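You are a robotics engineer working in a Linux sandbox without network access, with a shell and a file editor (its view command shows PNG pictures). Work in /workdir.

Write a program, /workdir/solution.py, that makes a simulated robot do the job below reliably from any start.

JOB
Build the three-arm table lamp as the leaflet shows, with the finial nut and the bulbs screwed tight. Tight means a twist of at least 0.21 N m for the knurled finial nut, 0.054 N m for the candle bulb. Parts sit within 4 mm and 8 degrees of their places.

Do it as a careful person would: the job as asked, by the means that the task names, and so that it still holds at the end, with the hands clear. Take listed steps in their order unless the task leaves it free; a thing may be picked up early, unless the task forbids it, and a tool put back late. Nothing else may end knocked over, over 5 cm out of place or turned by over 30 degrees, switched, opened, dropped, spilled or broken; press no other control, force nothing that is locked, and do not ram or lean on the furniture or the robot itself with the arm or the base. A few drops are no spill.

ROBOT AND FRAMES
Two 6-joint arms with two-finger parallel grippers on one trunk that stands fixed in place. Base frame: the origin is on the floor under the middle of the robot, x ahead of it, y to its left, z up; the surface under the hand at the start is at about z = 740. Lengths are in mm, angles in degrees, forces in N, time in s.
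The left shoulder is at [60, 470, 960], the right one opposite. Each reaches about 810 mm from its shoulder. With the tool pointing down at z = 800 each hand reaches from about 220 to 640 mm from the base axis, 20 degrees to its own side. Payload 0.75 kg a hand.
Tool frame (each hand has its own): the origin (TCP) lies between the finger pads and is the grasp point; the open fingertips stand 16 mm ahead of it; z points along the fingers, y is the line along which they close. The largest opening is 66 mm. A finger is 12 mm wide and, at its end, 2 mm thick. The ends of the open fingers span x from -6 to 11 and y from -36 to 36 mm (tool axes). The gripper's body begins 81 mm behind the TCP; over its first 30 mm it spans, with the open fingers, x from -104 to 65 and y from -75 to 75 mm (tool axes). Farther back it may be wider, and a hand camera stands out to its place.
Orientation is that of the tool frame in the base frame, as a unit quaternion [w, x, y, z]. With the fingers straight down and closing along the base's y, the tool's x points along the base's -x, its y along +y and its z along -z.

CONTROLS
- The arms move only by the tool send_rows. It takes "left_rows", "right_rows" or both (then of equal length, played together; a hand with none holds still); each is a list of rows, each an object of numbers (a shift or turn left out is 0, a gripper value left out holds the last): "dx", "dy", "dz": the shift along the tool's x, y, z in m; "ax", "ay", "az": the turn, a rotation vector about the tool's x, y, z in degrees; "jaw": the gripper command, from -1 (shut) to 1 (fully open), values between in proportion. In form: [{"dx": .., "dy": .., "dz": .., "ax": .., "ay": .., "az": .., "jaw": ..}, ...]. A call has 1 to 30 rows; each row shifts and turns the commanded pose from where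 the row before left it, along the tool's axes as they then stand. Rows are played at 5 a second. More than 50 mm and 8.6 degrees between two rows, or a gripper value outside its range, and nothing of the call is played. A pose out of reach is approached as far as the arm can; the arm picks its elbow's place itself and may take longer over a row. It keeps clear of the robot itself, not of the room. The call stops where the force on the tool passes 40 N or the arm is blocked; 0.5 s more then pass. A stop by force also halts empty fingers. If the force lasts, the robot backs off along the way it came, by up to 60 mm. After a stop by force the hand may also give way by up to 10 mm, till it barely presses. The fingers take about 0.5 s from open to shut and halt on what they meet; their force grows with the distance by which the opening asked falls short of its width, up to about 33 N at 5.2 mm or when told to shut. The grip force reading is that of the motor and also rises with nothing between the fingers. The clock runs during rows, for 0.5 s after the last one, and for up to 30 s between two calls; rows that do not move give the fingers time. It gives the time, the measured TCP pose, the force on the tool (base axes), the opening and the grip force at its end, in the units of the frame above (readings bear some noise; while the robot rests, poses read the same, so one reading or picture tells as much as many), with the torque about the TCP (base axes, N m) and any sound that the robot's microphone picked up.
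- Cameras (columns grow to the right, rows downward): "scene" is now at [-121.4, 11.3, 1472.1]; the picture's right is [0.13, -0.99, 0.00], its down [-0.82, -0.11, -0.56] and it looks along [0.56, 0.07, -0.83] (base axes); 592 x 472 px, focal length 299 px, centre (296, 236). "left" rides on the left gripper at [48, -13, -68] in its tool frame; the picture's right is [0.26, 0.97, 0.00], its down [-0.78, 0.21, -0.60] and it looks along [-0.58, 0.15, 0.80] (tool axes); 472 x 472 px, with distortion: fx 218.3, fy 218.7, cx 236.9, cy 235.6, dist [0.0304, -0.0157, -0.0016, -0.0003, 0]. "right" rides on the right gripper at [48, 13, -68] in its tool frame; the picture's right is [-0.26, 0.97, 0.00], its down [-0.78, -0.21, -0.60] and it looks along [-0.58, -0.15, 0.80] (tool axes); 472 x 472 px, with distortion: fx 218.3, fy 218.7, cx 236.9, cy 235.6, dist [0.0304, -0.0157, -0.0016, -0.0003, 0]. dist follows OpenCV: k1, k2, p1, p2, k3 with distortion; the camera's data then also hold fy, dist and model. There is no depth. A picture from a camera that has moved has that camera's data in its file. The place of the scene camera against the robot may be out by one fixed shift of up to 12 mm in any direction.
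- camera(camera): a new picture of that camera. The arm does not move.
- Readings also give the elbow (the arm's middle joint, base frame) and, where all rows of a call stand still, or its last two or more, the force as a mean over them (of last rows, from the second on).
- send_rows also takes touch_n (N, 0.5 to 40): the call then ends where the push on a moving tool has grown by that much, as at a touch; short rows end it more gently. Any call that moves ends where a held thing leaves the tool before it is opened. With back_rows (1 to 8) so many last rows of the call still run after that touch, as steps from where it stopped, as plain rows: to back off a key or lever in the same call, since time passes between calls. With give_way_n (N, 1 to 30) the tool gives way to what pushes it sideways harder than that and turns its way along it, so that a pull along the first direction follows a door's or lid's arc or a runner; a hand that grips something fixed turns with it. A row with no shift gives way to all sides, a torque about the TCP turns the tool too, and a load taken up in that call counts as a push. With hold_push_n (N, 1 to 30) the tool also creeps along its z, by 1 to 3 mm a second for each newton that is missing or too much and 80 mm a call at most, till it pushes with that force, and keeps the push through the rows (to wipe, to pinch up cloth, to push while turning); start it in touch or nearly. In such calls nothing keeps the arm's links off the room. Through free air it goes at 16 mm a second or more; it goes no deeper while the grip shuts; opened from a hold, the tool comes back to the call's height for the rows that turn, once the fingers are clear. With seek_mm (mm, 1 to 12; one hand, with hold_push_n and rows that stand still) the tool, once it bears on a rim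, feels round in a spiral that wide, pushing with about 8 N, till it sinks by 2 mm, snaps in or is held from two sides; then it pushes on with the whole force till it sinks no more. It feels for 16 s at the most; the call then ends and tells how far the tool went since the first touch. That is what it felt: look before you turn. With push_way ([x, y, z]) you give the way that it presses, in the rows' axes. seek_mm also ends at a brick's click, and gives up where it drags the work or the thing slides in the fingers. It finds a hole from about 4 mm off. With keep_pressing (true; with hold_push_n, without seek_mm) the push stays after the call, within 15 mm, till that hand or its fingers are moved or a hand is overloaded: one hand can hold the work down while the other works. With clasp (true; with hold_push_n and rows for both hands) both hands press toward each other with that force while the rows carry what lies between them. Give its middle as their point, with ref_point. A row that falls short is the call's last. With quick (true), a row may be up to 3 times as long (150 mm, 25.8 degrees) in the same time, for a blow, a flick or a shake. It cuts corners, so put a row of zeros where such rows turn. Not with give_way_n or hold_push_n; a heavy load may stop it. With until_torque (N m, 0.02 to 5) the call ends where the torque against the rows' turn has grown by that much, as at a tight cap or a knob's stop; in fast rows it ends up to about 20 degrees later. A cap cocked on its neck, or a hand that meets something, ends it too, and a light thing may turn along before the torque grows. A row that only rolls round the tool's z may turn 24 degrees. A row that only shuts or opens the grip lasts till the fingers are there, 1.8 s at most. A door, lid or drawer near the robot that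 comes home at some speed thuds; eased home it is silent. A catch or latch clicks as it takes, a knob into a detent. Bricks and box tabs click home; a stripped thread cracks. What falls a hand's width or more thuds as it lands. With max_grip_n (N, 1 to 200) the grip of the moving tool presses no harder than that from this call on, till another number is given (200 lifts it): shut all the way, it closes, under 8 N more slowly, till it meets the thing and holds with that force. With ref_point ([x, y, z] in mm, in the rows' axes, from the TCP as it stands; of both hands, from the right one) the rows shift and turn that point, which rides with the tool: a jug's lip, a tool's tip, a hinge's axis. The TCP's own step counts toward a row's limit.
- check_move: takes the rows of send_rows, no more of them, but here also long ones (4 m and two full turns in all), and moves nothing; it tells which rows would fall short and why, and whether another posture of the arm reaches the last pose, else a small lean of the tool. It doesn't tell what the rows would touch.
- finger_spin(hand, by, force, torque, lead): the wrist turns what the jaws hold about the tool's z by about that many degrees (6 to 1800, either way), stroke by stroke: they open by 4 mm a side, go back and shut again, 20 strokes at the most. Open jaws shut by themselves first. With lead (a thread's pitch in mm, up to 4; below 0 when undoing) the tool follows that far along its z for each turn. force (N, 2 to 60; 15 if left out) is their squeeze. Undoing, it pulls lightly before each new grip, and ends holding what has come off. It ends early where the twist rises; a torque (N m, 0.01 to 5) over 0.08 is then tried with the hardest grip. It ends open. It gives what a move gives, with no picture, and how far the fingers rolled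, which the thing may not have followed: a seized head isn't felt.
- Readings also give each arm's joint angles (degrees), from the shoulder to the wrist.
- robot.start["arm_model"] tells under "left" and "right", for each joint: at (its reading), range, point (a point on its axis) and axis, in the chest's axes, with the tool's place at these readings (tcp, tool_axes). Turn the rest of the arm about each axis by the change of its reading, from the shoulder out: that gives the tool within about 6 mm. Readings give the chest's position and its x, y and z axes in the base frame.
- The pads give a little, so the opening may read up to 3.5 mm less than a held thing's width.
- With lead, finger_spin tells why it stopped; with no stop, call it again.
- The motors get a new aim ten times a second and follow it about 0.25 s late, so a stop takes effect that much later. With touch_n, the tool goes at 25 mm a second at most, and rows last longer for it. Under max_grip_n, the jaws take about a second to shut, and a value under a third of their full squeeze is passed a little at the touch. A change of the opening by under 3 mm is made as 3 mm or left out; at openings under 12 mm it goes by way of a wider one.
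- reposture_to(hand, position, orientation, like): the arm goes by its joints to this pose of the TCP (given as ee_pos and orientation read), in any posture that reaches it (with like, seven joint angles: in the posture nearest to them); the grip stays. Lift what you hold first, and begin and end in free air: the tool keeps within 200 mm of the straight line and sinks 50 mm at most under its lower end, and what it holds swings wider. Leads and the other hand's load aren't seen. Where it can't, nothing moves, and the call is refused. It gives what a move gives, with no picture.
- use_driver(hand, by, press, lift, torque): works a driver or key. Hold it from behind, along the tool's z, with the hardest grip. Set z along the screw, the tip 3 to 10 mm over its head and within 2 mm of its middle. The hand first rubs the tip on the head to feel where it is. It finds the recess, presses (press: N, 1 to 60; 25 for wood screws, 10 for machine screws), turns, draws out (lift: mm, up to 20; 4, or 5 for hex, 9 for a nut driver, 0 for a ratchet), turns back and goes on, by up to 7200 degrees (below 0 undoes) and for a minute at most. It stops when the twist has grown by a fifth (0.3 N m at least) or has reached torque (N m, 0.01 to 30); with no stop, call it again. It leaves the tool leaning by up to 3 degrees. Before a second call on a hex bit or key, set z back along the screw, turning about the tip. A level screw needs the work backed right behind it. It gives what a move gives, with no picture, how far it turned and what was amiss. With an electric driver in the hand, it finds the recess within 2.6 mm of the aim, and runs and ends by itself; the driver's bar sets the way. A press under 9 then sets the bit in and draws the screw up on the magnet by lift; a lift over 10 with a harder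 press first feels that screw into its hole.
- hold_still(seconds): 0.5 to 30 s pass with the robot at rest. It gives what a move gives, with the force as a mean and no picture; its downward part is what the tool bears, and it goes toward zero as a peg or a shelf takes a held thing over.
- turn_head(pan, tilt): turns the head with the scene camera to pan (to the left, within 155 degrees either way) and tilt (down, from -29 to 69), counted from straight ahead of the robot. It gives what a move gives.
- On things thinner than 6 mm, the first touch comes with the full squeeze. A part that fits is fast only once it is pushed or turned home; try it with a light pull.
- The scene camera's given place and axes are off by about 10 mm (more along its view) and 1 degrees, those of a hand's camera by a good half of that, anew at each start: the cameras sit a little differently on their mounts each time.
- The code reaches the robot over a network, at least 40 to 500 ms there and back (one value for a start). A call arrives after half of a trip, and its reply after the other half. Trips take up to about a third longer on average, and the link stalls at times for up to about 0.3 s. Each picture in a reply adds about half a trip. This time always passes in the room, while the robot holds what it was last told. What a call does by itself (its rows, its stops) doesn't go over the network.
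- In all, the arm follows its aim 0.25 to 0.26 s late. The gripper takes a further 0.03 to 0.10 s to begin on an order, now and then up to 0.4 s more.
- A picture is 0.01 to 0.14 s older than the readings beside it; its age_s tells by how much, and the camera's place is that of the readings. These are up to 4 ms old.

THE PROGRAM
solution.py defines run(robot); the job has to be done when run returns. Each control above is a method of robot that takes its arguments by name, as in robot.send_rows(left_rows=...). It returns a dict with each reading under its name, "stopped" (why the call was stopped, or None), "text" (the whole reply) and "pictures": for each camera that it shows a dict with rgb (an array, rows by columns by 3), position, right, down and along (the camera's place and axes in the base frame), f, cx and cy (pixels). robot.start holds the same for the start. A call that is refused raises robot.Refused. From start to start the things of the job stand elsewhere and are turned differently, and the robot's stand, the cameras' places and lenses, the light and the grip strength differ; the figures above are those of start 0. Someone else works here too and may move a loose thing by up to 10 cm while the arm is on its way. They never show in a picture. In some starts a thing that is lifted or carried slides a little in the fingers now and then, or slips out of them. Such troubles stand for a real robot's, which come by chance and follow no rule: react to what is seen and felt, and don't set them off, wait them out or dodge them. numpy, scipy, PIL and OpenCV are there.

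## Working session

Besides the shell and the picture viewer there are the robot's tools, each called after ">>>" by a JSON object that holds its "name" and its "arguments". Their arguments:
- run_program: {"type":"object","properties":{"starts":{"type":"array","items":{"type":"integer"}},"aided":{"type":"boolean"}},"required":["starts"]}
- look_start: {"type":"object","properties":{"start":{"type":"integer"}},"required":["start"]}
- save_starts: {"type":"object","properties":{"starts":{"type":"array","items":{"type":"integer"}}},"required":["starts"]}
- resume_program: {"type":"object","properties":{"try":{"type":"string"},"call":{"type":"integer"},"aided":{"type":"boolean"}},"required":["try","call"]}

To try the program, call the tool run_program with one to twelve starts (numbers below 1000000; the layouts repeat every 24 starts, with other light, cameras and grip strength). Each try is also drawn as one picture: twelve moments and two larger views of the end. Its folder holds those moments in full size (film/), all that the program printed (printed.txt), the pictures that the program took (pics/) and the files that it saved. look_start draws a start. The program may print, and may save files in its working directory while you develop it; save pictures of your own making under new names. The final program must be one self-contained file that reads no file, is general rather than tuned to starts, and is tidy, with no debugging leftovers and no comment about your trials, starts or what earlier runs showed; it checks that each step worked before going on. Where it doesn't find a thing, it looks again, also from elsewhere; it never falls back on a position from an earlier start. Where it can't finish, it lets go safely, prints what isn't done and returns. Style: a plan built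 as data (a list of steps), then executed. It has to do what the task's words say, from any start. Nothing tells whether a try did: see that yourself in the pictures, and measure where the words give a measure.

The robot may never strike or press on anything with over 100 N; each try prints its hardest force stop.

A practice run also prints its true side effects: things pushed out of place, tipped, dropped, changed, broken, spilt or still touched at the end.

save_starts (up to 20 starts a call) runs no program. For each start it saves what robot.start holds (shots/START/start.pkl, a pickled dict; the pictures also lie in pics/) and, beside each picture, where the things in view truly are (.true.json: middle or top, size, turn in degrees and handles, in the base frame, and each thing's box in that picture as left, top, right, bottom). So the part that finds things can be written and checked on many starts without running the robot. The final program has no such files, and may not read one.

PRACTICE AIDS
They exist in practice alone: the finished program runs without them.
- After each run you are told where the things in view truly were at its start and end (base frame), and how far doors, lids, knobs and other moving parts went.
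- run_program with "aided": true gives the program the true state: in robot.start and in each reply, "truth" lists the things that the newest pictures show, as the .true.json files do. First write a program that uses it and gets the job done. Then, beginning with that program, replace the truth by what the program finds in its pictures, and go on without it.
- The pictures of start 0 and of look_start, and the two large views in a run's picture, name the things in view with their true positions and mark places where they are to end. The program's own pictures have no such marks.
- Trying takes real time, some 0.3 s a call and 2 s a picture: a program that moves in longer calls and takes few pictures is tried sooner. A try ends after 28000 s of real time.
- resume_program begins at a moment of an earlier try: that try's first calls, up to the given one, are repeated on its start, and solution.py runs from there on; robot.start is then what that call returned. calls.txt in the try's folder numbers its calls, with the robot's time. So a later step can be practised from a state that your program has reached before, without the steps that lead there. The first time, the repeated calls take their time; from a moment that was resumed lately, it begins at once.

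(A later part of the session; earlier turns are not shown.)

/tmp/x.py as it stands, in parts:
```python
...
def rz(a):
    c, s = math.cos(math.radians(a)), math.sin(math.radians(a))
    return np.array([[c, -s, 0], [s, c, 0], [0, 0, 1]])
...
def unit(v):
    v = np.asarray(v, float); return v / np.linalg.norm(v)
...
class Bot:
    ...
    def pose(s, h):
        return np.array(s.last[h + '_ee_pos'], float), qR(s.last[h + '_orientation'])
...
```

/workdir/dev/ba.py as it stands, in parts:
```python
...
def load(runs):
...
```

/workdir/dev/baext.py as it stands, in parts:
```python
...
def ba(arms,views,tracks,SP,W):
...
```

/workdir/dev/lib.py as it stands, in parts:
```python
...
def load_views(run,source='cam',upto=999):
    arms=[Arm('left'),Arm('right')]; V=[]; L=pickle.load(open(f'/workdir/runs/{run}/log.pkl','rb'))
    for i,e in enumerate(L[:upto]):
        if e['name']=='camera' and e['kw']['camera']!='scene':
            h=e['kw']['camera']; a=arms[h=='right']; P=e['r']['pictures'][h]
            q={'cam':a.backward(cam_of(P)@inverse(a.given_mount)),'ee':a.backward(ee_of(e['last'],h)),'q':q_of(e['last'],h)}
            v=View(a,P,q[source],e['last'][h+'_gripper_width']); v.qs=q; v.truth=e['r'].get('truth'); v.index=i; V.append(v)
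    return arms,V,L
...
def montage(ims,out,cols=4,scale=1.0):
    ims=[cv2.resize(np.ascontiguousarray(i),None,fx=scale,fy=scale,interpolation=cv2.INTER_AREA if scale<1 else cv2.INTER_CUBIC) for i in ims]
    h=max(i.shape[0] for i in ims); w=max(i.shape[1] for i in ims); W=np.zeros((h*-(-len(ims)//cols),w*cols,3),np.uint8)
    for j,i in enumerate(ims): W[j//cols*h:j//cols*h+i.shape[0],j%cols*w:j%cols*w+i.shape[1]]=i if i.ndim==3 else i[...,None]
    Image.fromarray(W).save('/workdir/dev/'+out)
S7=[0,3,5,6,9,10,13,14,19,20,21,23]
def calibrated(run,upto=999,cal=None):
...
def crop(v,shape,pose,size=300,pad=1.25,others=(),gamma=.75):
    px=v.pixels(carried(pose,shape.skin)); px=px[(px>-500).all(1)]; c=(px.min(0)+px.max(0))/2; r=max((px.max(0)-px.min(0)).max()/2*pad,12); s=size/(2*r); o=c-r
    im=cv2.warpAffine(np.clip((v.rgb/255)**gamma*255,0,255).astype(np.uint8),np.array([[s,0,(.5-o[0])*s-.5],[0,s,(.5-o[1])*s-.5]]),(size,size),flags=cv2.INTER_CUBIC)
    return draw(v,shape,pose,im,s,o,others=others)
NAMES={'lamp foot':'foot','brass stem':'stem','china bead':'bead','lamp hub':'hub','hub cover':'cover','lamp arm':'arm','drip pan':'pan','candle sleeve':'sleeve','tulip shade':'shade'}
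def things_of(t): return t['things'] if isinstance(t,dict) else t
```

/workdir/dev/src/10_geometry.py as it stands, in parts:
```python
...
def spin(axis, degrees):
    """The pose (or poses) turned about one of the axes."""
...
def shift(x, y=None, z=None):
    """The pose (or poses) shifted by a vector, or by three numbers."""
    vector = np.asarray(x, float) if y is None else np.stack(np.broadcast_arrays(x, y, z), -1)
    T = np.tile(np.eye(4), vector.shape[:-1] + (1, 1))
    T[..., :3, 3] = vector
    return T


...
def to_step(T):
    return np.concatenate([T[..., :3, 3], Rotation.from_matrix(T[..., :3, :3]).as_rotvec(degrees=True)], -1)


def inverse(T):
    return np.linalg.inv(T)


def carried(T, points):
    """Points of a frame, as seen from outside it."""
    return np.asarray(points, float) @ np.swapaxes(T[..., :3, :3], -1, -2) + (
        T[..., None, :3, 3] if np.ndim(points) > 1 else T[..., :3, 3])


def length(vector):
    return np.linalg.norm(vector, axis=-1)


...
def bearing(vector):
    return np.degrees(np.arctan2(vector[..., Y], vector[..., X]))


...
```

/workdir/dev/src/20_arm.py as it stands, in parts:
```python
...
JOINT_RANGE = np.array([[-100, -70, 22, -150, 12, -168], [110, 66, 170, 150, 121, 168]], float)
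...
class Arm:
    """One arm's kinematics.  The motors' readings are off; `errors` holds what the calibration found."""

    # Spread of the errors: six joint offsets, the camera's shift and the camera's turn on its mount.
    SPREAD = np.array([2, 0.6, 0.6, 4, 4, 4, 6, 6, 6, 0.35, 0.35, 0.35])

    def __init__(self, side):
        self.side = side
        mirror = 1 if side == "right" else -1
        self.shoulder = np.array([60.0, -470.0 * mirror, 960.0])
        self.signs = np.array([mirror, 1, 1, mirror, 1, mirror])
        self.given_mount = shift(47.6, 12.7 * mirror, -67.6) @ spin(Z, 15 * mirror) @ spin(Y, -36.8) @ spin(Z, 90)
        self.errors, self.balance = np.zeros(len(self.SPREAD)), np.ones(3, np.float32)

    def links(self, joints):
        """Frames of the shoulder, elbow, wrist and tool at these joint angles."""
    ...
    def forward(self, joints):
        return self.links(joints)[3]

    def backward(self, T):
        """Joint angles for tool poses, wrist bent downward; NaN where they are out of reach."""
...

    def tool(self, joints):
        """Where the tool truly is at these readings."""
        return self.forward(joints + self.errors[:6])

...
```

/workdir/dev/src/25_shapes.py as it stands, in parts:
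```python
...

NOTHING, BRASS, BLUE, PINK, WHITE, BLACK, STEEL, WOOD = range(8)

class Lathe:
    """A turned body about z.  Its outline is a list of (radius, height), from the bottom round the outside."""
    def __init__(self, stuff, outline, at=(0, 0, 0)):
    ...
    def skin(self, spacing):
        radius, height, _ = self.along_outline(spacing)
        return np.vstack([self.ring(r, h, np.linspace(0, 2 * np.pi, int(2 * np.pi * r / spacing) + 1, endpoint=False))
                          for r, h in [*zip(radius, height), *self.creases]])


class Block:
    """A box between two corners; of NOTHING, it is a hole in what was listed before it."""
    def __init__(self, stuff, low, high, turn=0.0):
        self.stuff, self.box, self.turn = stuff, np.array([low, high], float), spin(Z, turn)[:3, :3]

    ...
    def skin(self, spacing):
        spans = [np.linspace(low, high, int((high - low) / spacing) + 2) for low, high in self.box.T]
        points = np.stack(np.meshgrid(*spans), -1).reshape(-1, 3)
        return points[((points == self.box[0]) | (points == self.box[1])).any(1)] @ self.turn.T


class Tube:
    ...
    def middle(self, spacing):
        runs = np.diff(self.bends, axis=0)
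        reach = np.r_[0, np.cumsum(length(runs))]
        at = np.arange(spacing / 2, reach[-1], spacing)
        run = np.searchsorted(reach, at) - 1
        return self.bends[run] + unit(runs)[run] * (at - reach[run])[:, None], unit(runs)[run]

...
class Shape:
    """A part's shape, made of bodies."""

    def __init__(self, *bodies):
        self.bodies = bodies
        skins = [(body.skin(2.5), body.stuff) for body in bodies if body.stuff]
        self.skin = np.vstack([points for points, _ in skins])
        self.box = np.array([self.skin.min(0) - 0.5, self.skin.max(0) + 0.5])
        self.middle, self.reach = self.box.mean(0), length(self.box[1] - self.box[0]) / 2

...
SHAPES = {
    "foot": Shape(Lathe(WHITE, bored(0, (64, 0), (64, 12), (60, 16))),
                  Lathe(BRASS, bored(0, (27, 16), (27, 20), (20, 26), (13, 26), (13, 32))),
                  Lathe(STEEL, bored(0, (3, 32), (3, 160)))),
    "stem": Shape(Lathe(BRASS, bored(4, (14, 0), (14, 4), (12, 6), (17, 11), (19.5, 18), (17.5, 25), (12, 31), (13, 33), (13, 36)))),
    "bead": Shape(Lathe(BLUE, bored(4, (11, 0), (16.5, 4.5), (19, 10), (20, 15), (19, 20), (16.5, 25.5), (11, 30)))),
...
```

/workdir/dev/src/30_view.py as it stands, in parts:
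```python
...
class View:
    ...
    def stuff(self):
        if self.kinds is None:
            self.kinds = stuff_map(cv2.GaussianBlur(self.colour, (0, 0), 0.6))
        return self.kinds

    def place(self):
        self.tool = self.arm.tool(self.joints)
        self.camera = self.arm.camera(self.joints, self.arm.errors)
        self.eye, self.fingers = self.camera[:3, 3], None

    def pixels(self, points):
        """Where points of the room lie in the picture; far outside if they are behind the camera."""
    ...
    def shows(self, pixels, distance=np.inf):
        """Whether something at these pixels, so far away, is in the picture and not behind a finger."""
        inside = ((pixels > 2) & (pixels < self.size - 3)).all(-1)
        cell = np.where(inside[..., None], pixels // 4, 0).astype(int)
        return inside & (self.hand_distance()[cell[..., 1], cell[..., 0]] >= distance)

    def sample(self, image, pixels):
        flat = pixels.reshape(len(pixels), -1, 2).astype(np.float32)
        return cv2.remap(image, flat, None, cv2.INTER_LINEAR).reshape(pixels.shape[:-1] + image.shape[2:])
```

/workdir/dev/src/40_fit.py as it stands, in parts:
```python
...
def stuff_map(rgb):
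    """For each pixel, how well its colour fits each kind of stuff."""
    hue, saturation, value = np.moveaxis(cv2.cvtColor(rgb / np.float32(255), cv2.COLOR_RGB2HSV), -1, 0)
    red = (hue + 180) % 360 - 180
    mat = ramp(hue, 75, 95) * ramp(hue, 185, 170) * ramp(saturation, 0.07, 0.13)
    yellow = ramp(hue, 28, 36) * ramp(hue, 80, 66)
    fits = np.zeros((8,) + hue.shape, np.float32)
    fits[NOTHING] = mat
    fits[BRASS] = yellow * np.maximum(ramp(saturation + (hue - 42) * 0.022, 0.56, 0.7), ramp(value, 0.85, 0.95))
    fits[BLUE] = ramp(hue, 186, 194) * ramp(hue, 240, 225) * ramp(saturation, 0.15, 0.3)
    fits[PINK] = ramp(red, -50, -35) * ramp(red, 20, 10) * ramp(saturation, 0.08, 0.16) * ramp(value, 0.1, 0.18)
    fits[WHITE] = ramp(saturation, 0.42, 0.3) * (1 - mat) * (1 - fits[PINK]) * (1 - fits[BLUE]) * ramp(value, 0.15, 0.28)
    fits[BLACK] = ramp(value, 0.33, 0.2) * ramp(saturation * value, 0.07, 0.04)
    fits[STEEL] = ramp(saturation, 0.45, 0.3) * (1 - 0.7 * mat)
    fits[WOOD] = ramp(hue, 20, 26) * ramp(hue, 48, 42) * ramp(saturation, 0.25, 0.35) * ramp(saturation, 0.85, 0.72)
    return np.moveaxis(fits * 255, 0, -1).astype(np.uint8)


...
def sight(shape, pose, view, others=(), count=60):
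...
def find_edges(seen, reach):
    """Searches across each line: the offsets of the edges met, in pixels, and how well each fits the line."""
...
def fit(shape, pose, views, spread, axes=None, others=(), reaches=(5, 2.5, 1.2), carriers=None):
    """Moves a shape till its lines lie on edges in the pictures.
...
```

```bash
cd /workdir/dev; cat > t10.py <<'E'
from baext import *
for run in ('006_start0','006_start1','006_start2'):
    arms,V,L=load_views(run,upto=999 if run[2]=='6' else 38)
    tr=pickle.load(open(f'tr_{run}.pkl','rb'))
    for name,sl,s in (('both',[23,24,25,38,39],[3,3,3,.5,.5]),('intr',[12,13,14,15],2),('sag',[16,17,18,19],.5),('len',[20,21],2),('sin',list(range(26,38)),.5)):
        SP=np.r_[Arm.SPREAD,np.full(28,1e-4)]; SP[[23,24,25,38,39]]=[3,3,3,.5,.5]; SP[sl]=s
        c,e,sd,w=ba(arms,V,tr,SP,np.array([.1]*3+[.02]*3))
        print(run,name,round(c),e[0,sl],e[1,sl],w.std(0))
E
OPENBLAS_NUM_THREADS=1 python3 t10.py
```

```text
006_start0 both 9644 [ 1.03  0.68  1.2  -0.29 -0.34] [ 0.07 -0.76 -1.73 -0.36  0.46] [0.05 0.05 0.06 0.02 0.01 0.01]
006_start0 intr 9647 [0.32 0.09 0.25 0.09] [0.25 0.13 0.12 0.03] [0.04 0.05 0.06 0.02 0.01 0.01]
006_start0 sag 9600 [ 0.01 -0.04  0.    0.02] [ 0.02  0.05  0.3  -0.07] [0.04 0.05 0.06 0.02 0.01 0.01]
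006_start0 len 9636 [ 0.18 -0.09] [-0.66 -0.47] [0.04 0.05 0.06 0.02 0.01 0.01]
006_start0 sin 9570 [ 0.02  0.03 -0.   -0.02 -0.    0.01  0.   -0.13 -0.02 -0.21  0.11  0.01] [-0.03  0.   -0.11 -0.2  -0.02 -0.02  0.16 -0.25  0.07 -0.56  0.05  0.01] [0.04 0.04 0.05 0.01 0.01 0.01]
006_start1 both 8623 [ 0.02 -2.17 -0.33  0.1  -0.22] [ 0.38  2.07  0.01 -0.03  0.28] [0.03 0.04 0.04 0.01 0.01 0.01]
006_start1 intr 8617 [ 0.22 -0.18 -0.02  0.06] [0.59 0.17 0.17 0.25] [0.03 0.03 0.04 0.01 0.01 0.01]
006_start1 sag 8616 [ 0.   -0.12  0.01  0.01] [-0.    0.03 -0.05 -0.02] [0.03 0.03 0.04 0.01 0.01 0.01]
006_start1 len 8622 [0.24 0.5 ] [0.49 0.52] [0.03 0.04 0.04 0.01 0.01 0.01]
006_start1 sin 8610 [-0.02  0.01  0.03 -0.05  0.02 -0.03 -0.11 -0.39  0.14 -0.02  0.11  0.01] [ 0.04 -0.   -0.    0.04 -0.02  0.03 -0.05 -0.05  0.01  0.17 -0.04 -0.03] [0.03 0.03 0.03 0.01 0.01 0.01]
006_start2 both 8355 [ 0.25  1.38  0.29 -0.32  0.04] [ 0.24 -1.45 -0.61  0.12  0.03] [0.04 0.04 0.03 0.01 0.01 0.01]
006_start2 intr 8351 [0.29 0.15 0.21 0.04] [0.24 0.19 0.21 0.2 ] [0.04 0.04 0.03 0.01 0.01 0.01]
006_start2 sag 8352 [ 0.01 -0.05  0.09  0.12] [ 0.    0.01  0.   -0.02] [0.04 0.04 0.03 0.01 0.01 0.01]
006_start2 len 8355 [-0.39 -0.41] [-0.38 -0.33] [0.04 0.04 0.03 0.01 0.01 0.01]
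006_start2 sin 8339 [ 0.05  0.07  0.01 -0.04 -0.    0.05  0.01 -0.33  0.12 -0.01  0.24  0.01] [ 0.01 -0.01 -0.05  0.01 -0.03  0.   -0.02 -0.17  0.04  0.18 -0.08  0.02] [0.04 0.03 0.03 0.01 0.01 0.01]
```

```bash
cd /workdir/dev/src; python3 - <<'E'
s=open('20_arm.py').read()
a=s.index('    def tool(self')
s=s[:a]+'''    def stand(self, errors):
        """Takes poses from where the arm believes them to where they are."""
        lean = spin(X, errors[..., 15]) @ spin(Y, errors[..., 16])
        return self.level @ shift(self.shoulder + errors[..., 12:15]) @ lean @ shift(-self.shoulder)

    def tool(self, joints):
        """Where the tool truly is at these readings."""
        return self.stand(self.errors) @ self.forward(joints + self.errors[:6])

    def joints_for(self, T):
        """The readings at which the tool truly has these poses; NaN beyond the joints' range."""
        joints = self.backward(inverse(self.stand(self.errors)) @ T) - self.errors[:6]
        fits = ((joints >= JOINT_RANGE[0]) & (joints <= JOINT_RANGE[1])).all(-1)
        return np.where(fits[..., None], joints, np.nan)

    def mount(self, errors):
        """The camera's pose in the tool frame."""
        askew = spin(X, errors[..., 9]) @ spin(Y, errors[..., 10]) @ spin(Z, errors[..., 11])
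        return shift(errors[..., 6:9]) @ self.given_mount @ askew

    def camera(self, joints, errors):
        return self.stand(errors) @ self.forward(joints + errors[..., :6]) @ self.mount(errors)

'''
s=s.replace('''    # Spread of the errors: six joint offsets, the camera's shift and the camera's turn on its mount.
    SPREAD = np.array([2, 0.6, 0.6, 4, 4, 4, 6, 6, 6, 0.35, 0.35, 0.35])''','''    # Spread of the errors: six joint offsets, the camera's shift and turn, the arm's shift and lean on its stand.
    SPREAD = np.array([2, 0.5, 0.5, 4, 4, 4, 6, 6, 6, 0.35, 0.35, 0.35, 2.5, 2.5, 2.5, 0.35, 0.35])''')
s=s.replace("np.ones(3, np.float32)\n","np.ones(3, np.float32)\n        self.level = np.eye(4)\n")
open('20_arm.py','w').write(s)
E
cd ..; rm cal_*; cat > t17.py <<'E'
from lib import *
calibrated('006_start0')
ims=[]
for s in S7:
    arms,V,L,P=calibrated(f'007_start{s}',38); t=time.time(); A=[]
    for th in things_of(L[0]['r']['truth']):
        k=NAMES[th['name']]
        if k=='foot': F=th['centre']
        if k in('arm','foot','shade') or th['tilt']>3: continue
        T=shift(*th['centre'][:2],th['foot_top_z'][0]); vs=sorted([v for v in V if v.shows(v.pixels(T[:3,3]))],key=lambda v:length(v.eye-T[:3,3]))[:8]
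        f=fit(SHAPES[k],T,vs,np.array([10,10,5,0,0,0.]),reaches=(9,5,2.5,1.2))
        if f.support>.4: A.append(np.r_[T[:3,3],f.pose[:3,3]])
    A=np.array(A); m=A.mean(0); R,_=Rotation.align_vectors(A[:,:3]-m[:3],A[:,3:]-m[3:]); G=shift(m[:3]); G[:3,:3]=R.as_matrix(); G=G@shift(-m[3:])
    e=carried(G,A[:,3:])-A[:,:3]; print(s,len(A),m[3:]-m[:3],R.as_rotvec(degrees=True),'res',e.std(0),'scale',np.polyfit(A[:,1],e[:,1],1)[0]*1000)
    if s in (0,9,19,5):
        for a in arms: a.level=G
        for v in V: v.place()
        u,w=np.meshgrid(np.arange(-260,330,1.),np.arange(560,-520,-1.)); Q=np.stack([u+F[0],w+F[1],0*u+749],-1); st=[]
        for v in V:
            px=v.pixels(Q); im=v.sample(v.colour,px); im[~v.shows(px)]=np.nan; st.append(im.astype(np.float16))
        im=np.nan_to_num(np.nanmedian(st,0)).astype(np.uint8)
        for x in range(-200,330,100): cv2.line(im,(x+260,0),(x+260,1080),(255,0,0),1)
        for y in range(-500,560,100): cv2.line(im,(0,560-y),(590,560-y),(255,0,0),1)
        ims.append(im)
montage(ims,'a.png',4,.75)
E
OPENBLAS_NUM_THREADS=1 python3 t17.py 2>&1 | grep -v -i warn
```

```text
0 9 [7.18 6.45 0.38] [-0.33  0.01 -1.31] res [0.28 0.32 0.8 ] scale 2.289936748989633
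3 10 [1.88 2.85 2.83] [-0.17  0.26 -0.39] res [0.35 0.28 0.62] scale -1.7281986144877695
5 9 [7.93 1.72 1.99] [-0.26  0.32 -0.08] res [0.23 0.38 0.84] scale 3.3518991467866095
6 10 [1.5  2.11 2.76] [-0.13  0.12 -0.23] res [0.28 0.25 0.62] scale 0.0990703770154486
9 10 [-1.75 -0.79  1.87] [-0.06  0.31  0.19] res [0.19 0.1  0.46] scale 0.18151174890211616
10 8 [ 1.53  1.3  -1.12] [-0.19 -0.26  0.01] res [0.19 0.16 0.49] scale -0.6978784086219273
13 10 [-0.19 -1.85  0.69] [-0.41  0.03 -0.06] res [0.37 0.27 0.63] scale 0.3974291227049369
14 9 [-2.16  1.13 -0.35] [-0.26 -0.19 -0.36] res [0.3  0.14 0.67] scale -0.48990023231772706
19 10 [-2.45  3.84  3.19] [-0.23  0.36 -0.23] res [0.34 0.28 0.84] scale -0.6416676908871156
20 10 [ 2.94 -0.87 -1.55] [-0.14 -0.54  0.07] res [0.27 0.22 0.75] scale -1.32897301216811
21 8 [2.73 2.41 2.21] [-0.35  0.01 -0.61] res [0.13 0.29 0.58] scale 1.8444122435375017
23 10 [-2.66  0.17  0.3 ] [-0.14 -0.18  0.16] res [0.1 0.2 1.1] scale 0.15709088736262503
```

View /workdir/dev/a.png

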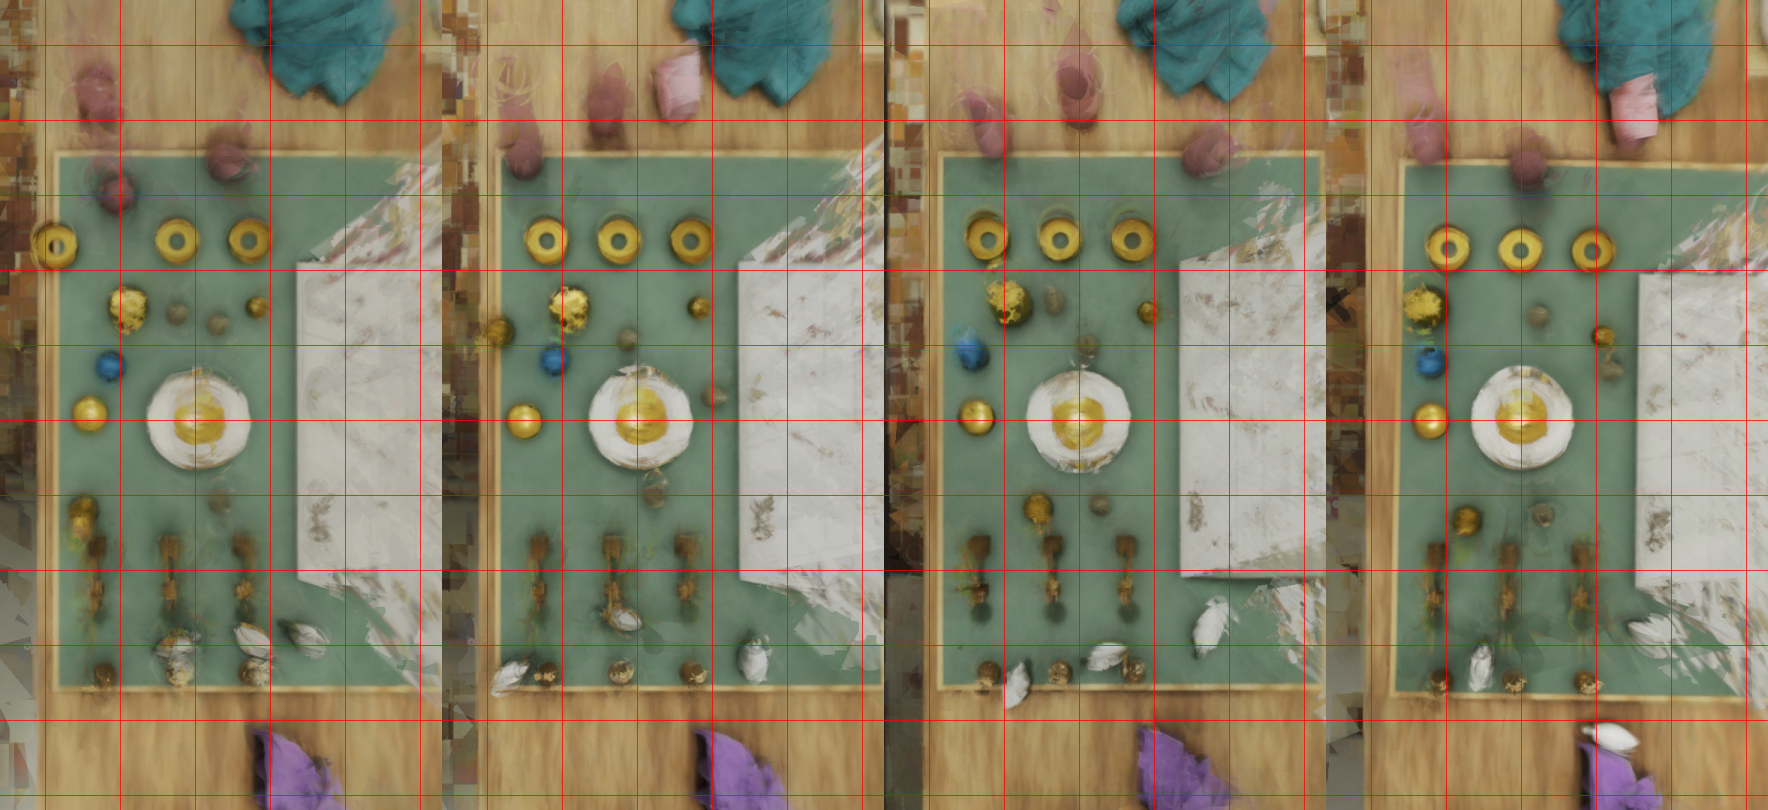

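```bash
cd /workdir/dev; cat >> src/35_calibrate.py <<'E'

def level_on_mat(arms, views):
    """Finds the work mat and sets the frame so that its top is level at MAT_TOP.  Returns its pose."""
    spots = []
    for view in views:
        rows, columns = np.nonzero(view.stuff[::6, ::6, NOTHING] > 200)
        rays = view.rays(np.c_[columns, rows] * 6)
        rays = rays[rays[:, Z] < -0.3]
        spots.append(view.eye + rays * (MAT_TOP - view.eye[Z]) / rays[:, Z:])
    cells, hits = np.unique(np.vstack(spots)[:, :2] // 8, axis=0, return_counts=True)
    (front, right), (_, left) = np.percentile(cells[hits > 2] * 8 + 4, (1, 99), axis=0)
    found = fit(MAT, shift(front + MAT.box[1, X], (left + right) / 2, MAT_TOP), views,
                np.array([20, 20, 5, 0.6, 0.6, 2]), reaches=(16, 9, 5, 2.5, 1.2))
    pose = shift(*found.pose[:2, 3], MAT_TOP) @ spin(Z, bearing(found.pose[:3, X]))
    for arm in arms:
        arm.level = pose @ inverse(found.pose) @ arm.level
    for view in views:
        view.place()
    level_on_mat.debug = found
    return pose

E
python3 - <<'E'
s=open('src/25_shapes.py').read()
s=s.replace("NOTHING, BRASS, BLUE, PINK, WHITE, BLACK, STEEL, WOOD = range(8)","NOTHING, BRASS, BLUE, PINK, WHITE, BLACK, STEEL, WOOD, FELT = range(9)\nMAT_TOP, TABLE_TOP = 749.0, 740.0")
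s+='''MAT = Shape(Block(FELT, (-254, -354, -0.2), (254, 354, 0)))

'''
s=s.replace('''    def __init__(self, *bodies):
        self.bodies = bodies
        skins = [(body.skin(2.5), body.stuff) for body in bodies if body.stuff]
        self.skin = np.vstack([points for points, _ in skins])
        self.box = np.array([self.skin.min(0) - 0.5, self.skin.max(0) + 0.5])''','''    def __init__(self, *bodies):
        self.bodies = bodies
        self.skin = np.vstack([body.skin(2.5) for body in bodies if body.stuff])
        self.box = np.array([self.skin.min(0) - 0.05, self.skin.max(0) + 0.05])''')
open('src/25_shapes.py','w').write(s)
s=open('src/40_fit.py').read()
s=s.replace("np.zeros((8,)","np.zeros((9,)").replace("fits[NOTHING] = mat","fits[FELT] = mat")
open('src/40_fit.py','w').write(s)
s=open('src/35_calibrate.py').read()
s=s.replace("6, NOTHING]","6, FELT]")
open('src/35_calibrate.py','w').write(s)
E
cat > t17.py <<'E'
from lib import *
for s in S7:
    arms,V,L,P=calibrated(f'007_start{s}',38); t=time.time(); A=[]
    M=level_on_mat(arms,V); d=level_on_mat.debug; print(s,to_step(d.pose),round(d.support,2),d.doubt,round(time.time()-t,1))
    for th in things_of(L[0]['r']['truth']):
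        k=NAMES[th['name']]
        if k=='foot': F=th['centre']
        if k in('arm','foot','shade') or th['tilt']>3: continue
        T=shift(*th['centre'][:2],th['foot_top_z'][0]); vs=sorted([v for v in V if v.shows(v.pixels(T[:3,3]))],key=lambda v:length(v.eye-T[:3,3]))[:8]
        f=fit(SHAPES[k],T,vs,np.array([10,10,5,0,0,0.]),reaches=(9,5,2.5,1.2))
        if f.support>.4: A.append(f.pose[2,3]-749)
    print('     ',np.array(A).round(1),M[:2,3]-F[:2])
E
OPENBLAS_NUM_THREADS=1 python3 t17.py 2>&1 | grep -v -i warn
```

```text
0 [594.41 -42.37 749.12  -0.12   0.28   1.29] 0.34 [0.11 0.12 0.19 0.04 0.05 0.02] 1.4
      [-1.4 -1.3 -0.6 -0.2  0.1  2.4 -0.8  2.3 -1.6] [81.41  7.63]
3 [608.61 -40.37 751.68  -0.26   0.32  -0.62] 0.33 [0.15 0.11 0.24 0.03 0.07 0.03] 1.4
      [-2.5 -1.1 -1.1 -0.6 -0.5  0.1  2.   0.9  2.8 -0.9] [74.61  4.63]
5 [593.44 -49.44 753.62  -0.46   0.23   0.03] 0.46 [0.14 0.15 0.28 0.06 0.08 0.03] 1.3
      [-4.5 -3.6 -3.4 -0.9 -2.9  1.1 -2.4  0.5 -3.6] [80.44  0.56]
6 [584.15 -58.85 750.79   0.02  -0.17   0.96] 0.35 [0.32 0.2  0.25 0.04 0.07 0.05] 1.3
      [1.1 0.2 1.6 1.5 0.5 2.5 0.9 2.1 0.9] [74.15  1.15]
9 [484.49 100.45 754.67   0.33  -0.4   -0.25] 0.39 [0.63 0.63 1.25 0.16 0.39 0.26] 1.3
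      [-2.2 -3.5 -4.7 -2.7 -3.5 -4.2 -3.6 -3.9 -4.  -2.6] [71.49  0.45]
10 [586.85  53.65 745.55  -0.33   0.19   0.01] 0.33 [0.12 0.14 0.2  0.03 0.06 0.02] 1.4
      [0.5 2.2 3.9 2.2 4.1 1.9 4.2 1. ] [73.85  3.65]
13 [522.19  -9.75 742.29  -0.46   0.27   1.82] 0.21 [0.35 0.23 0.34 0.08 0.11 0.05] 1.3
      [ 4.4  6.7  7.2  6.   9.6  7.1 10.8  7.4 11.2  5.7] [61.19 -1.75]
14 [582.49 -50.79 740.22   0.8    0.89   0.07] 0.32 [0.32 0.19 0.31 0.06 0.1  0.06] 1.3
      [5.5 3.8 5.3 1.4 4.3 4.8 5.1 6.5 6.1] [89.49 39.21]
19 [544.64 -95.4  747.31  -0.58   1.52  -2.04] 0.21 [0.39 0.31 0.41 0.06 0.13 0.07] 1.3
      [-1.2 -0.7 -0.8 -0.4  3.2  4.2  6.1  6.5  9.6  2.3] [ 82.64 -16.4 ]
20 [588.36 100.65 744.62  -0.45   0.05  -0.2 ] 0.39 [0.2  0.17 0.25 0.04 0.07 0.04] 1.3
      [2.  3.4 4.8 5.6 2.3 4.7 2.5 5.3 0.1] [94.36 24.65]
21 [638.46 -44.39 751.48   0.4   -0.05   0.6 ] 0.37 [0.09 0.11 0.17 0.03 0.05 0.02] 1.4
      [ 0.1  0.2 -0.3 -1.8 -0.2 -0.9 -1.  -0.6] [75.46  5.61]
23 [584.12 -99.51 750.38   0.39  -0.18   0.18] 0.33 [0.91 1.1  1.21 0.13 0.18 0.17] 1.3
      [-0.1 -2.  -2.9  1.8 -0.4 -2.4 -0.9 -2.9 -2.5 -0.5] [101.12   3.49]
```

```bash
cd /workdir/dev; python3 - <<'E'
s=open('src/35_calibrate.py').read(); s=s[:s.index("\ndef level_on_mat")]; open('src/35_calibrate.py','w').write(s)
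s=open('src/25_shapes.py').read(); s=s.replace("MAT = Shape(Block(FELT, (-254, -354, -0.2), (254, 354, 0)))\n\n",""); open('src/25_shapes.py','w').write(s)
E
cat >> lib.py <<'E'
def near_views(V,p,n): return sorted([v for v in V if v.shows(v.pixels(p))],key=lambda v:length(v.eye-p))[:n]
def align_truth(arms,V,truth,reaches=(9,5,2.5,1.2)):
    A=[]
    for th in things_of(truth):
        k=NAMES[th['name']]
        if k in('arm','foot','shade') or th['tilt']>3: continue
        T=shift(*th['centre'][:2],th['foot_top_z'][0]); f=fit(SHAPES[k],T,near_views(V,T[:3,3],14)[-8:] if reaches[0]>5 else near_views(V,T[:3,3],10),np.array([10,10,5,0,0,0.]),reaches=reaches)
        if f.support>.35: A.append(np.r_[T[:3,3],f.pose[:3,3]])
    A=np.array(A); m=A.mean(0); R,_=Rotation.align_vectors(A[:,:3]-m[:3],A[:,3:]-m[3:]); G=shift(m[:3]); G[:3,:3]=R.as_matrix(); G=G@shift(-m[3:])
    for a in arms: a.level=G@a.level
    for v in V: v.place()
    return carried(G,A[:,3:])-A[:,:3]
def start0():
    arms,V,L,P=calibrated('006_start0'); align_truth(arms,V,L[0]['r'].get('truth') or V[0].truth) if 0 else None
    import json; truth=json.load(open(_g.glob('/workdir/shots/0/pics/*scene*.true.json')[0]))
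    align_truth(arms,V,truth); W=[]
    for run,lo in (('005_start0',0),('008_start0',40)):
        for v in load_views(run)[1]:
            if v.index>lo: v.arm=arms[v.arm.side=='right']; v.place(); W.append(v)
    e=align_truth(arms,W+V,truth,(3,1.5)); print(e.std(0))
    return arms,W,V,truth
def tune(shape,cases,sigma=1.0,reach=4,fixed=()):
    """one step of outline regression; cases = [(pose, views)]"""
    out=[]
    for body in shape.bodies:
        if not isinstance(body,Lathe): out.append(body); continue
        A=[];PL=[];WO=[];O=body.outline;n=len(O)
        for pose,views in cases:
            for v in views:
                s=sight(shape,pose,v,count=150)
                if len(s.points)<4: continue
                pl,wo=find_edges(s,reach); p=s.points-body.at; rz=np.c_[np.hypot(p[:,0],p[:,1]),p[:,2]]
                t=np.clip(np.einsum('nkd,kd->nk',rz[:,None]-O,body.runs)/np.maximum((body.runs**2).sum(1),1e-9),0,1); d=length(rz[:,None]-O-t[...,None]*body.runs); k=d.argmin(1); i=np.arange(len(k)); t=t[i,k]; on=d[i,k]<.05
                er=unit(p*[1,1,0]); g=np.stack([np.sum((v.pixels(carried(pose,s.points+.1*e))-s.pixels)*s.normals,1)/.1 for e in (er,UP)],1)
                J=np.zeros((len(k),n,2)); J[i,k]+=g*(1-t)[:,None]; J[i,(k+1)%n]+=g*t[:,None]
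                A.append(J.reshape(len(k),-1)[on]);PL.append(pl[on]);WO.append(wo[on])
        A,PL,WO=map(np.vstack,(A,PL,WO)); x=np.zeros(2*n)
        D=np.eye(2*n)/sigma; same=[]
        for a in range(n):
            if O[a,0]==0: D[2*a,2*a]=1e3
            if O[a,1]==0: D[2*a+1,2*a+1]=1e3
            for b in range(a):
                for c in (0,1):
                    if O[a,c]==O[b,c] and (a-b==1 or a-b==n-1): r=np.zeros(2*n); r[2*a+c]=300; r[2*b+c]=-300; same.append(r)
        D=np.vstack([D]+same)
        for w in np.geomspace(reach*.7,.6,10):
            miss=PL-(A@x)[:,None]; pull=WO*np.exp(-.5*(miss/w)**2); pull/=pull.sum(1,keepdims=True)+.25
            x+=np.linalg.solve(A.T@(A*pull.sum(1)[:,None])/10+D.T@D,A.T@(pull*miss).sum(1)/10-D.T@D@x)
        out.append(Lathe(body.stuff,(O+x.reshape(-1,2)).round(2)*(O!=0),body.at))
    return Shape(*out)
def outlines(shape): return [[tuple(float(round(c,1)) for c in p) for p in b.outline] for b in shape.bodies if isinstance(b,Lathe)]
E
cat > t18.py <<'E'
from lib import *
arms,W,V,truth=start0()
P={}
for th in things_of(truth):
    k=NAMES[th['name']]
    if k!='arm': P.setdefault(k,[]).append(shift(*th['centre'][:2],th['foot_top_z'][0])@spin(Z,th['yaw']))
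P['nut']=[shift(591,100,749)]
ims=[]
for k,poses in P.items():
    sh=SHAPES[k]
    for it in range(3):
        cases=[]
        for j,T in enumerate(poses):
            vs=near_views(W+V,carried(T,[0,0,min(20,sh.middle[2])]),16)
            f=fit(sh,T,vs,np.array([3,3,.01,0,0,(k=='hub')*5.]),reaches=(6,3,1.5) if it==0 else (2,1.2)); poses[j]=f.pose; cases.append((f.pose,vs))
        sh=tune(sh,cases,1.5,5 if it==0 else 2.5)
    print(k,round(f.support,2),to_step(poses[0]),outlines(sh))
    ims+=[crop(v,sh,cases[0][0],280) for v in cases[0][1][:6]]
montage(ims[:30],'a.png',6); montage(ims[30:],'b.png',6)
E
time OPENBLAS_NUM_THREADS=1 python3 t18.py
```

```text
[0.36 0.33 0.46]
foot 0.47 [513.33 -50.01 749.    -0.    -0.   -90.  ] [[(0.0, -0.0), (65.8, -0.0), (65.8, 15.9), (66.0, 16.5), (-0.0, 16.5)], [(0.0, 18.6), (31.9, 18.6), (31.9, 19.0), (21.0, 30.1), (17.4, 30.1), (17.4, 34.0), (-0.0, 34.0)], [(0.0, 33.4), (3.5, 33.4), (3.5, 160.2), (0.0, 160.2)]]
stem 0.46 [ 365.23 -169.23  749.      0.     -0.     66.  ] [[(4.0, -0.0), (14.3, 0.0), (14.3, 4.7), (12.0, 6.0), (19.3, 10.9), (21.0, 17.9), (18.5, 25.9), (11.3, 30.7), (13.2, 33.4), (13.2, 36.4), (4.0, 36.4)]]
bead 0.49 [ 400.14   21.11  749.      0.      0.   -114.  ] [[(3.9, -0.0), (12.1, -0.0), (16.6, 4.4), (19.2, 10.0), (20.0, 15.0), (20.1, 20.9), (17.6, 25.6), (13.2, 30.0), (3.9, 30.0)]]
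hub 0.46 [423.21 100.38 749.    -0.    -0.   -90.05] [[(3.6, 0.0), (27.4, 0.0), (27.4, 25.2), (3.6, 25.2)]]
cover 0.64 [372.9  -42.09 749.     0.     0.   -90.  ] [[(4.0, 0.0), (23.5, 0.0), (23.5, 7.8), (18.2, 9.2), (10.0, 13.0), (6.0, 14.2), (4.0, 14.2)]]
pan 0.57 [329.36 180.28 749.02  -0.     0.    77.  ] [[(11.0, 0.0), (29.2, 0.0), (29.2, 11.4), (25.8, 11.4), (25.8, 3.4), (11.0, 3.4)]]
sleeve 0.6 [541.13  77.05 748.99  -0.    -0.    12.  ] [[(10.8, 0.0), (14.5, -0.0), (14.5, 27.4), (10.8, 27.4)]]
shade 0.47 [408.54 246.6  748.99   0.     0.    79.  ] [[(20.7, -0.0), (20.7, -0.0), (26.3, 11.6), (27.6, 27.4), (27.6, 49.9), (26.4, 67.3), (26.4, 67.3), (24.5, 50.9), (24.5, 28.0), (21.0, 12.0)]]
nut 0.29 [590.65  98.29 749.    -0.     0.    -0.  ] [[(0.0, -0.0), (11.5, -0.0), (11.5, 11.4), (5.1, 14.8), (7.1, 18.4), (2.2, 29.0), (0.0, 29.0)]]
real	0m28.051s
user	0m26.903s
sys	0m0.712s
```

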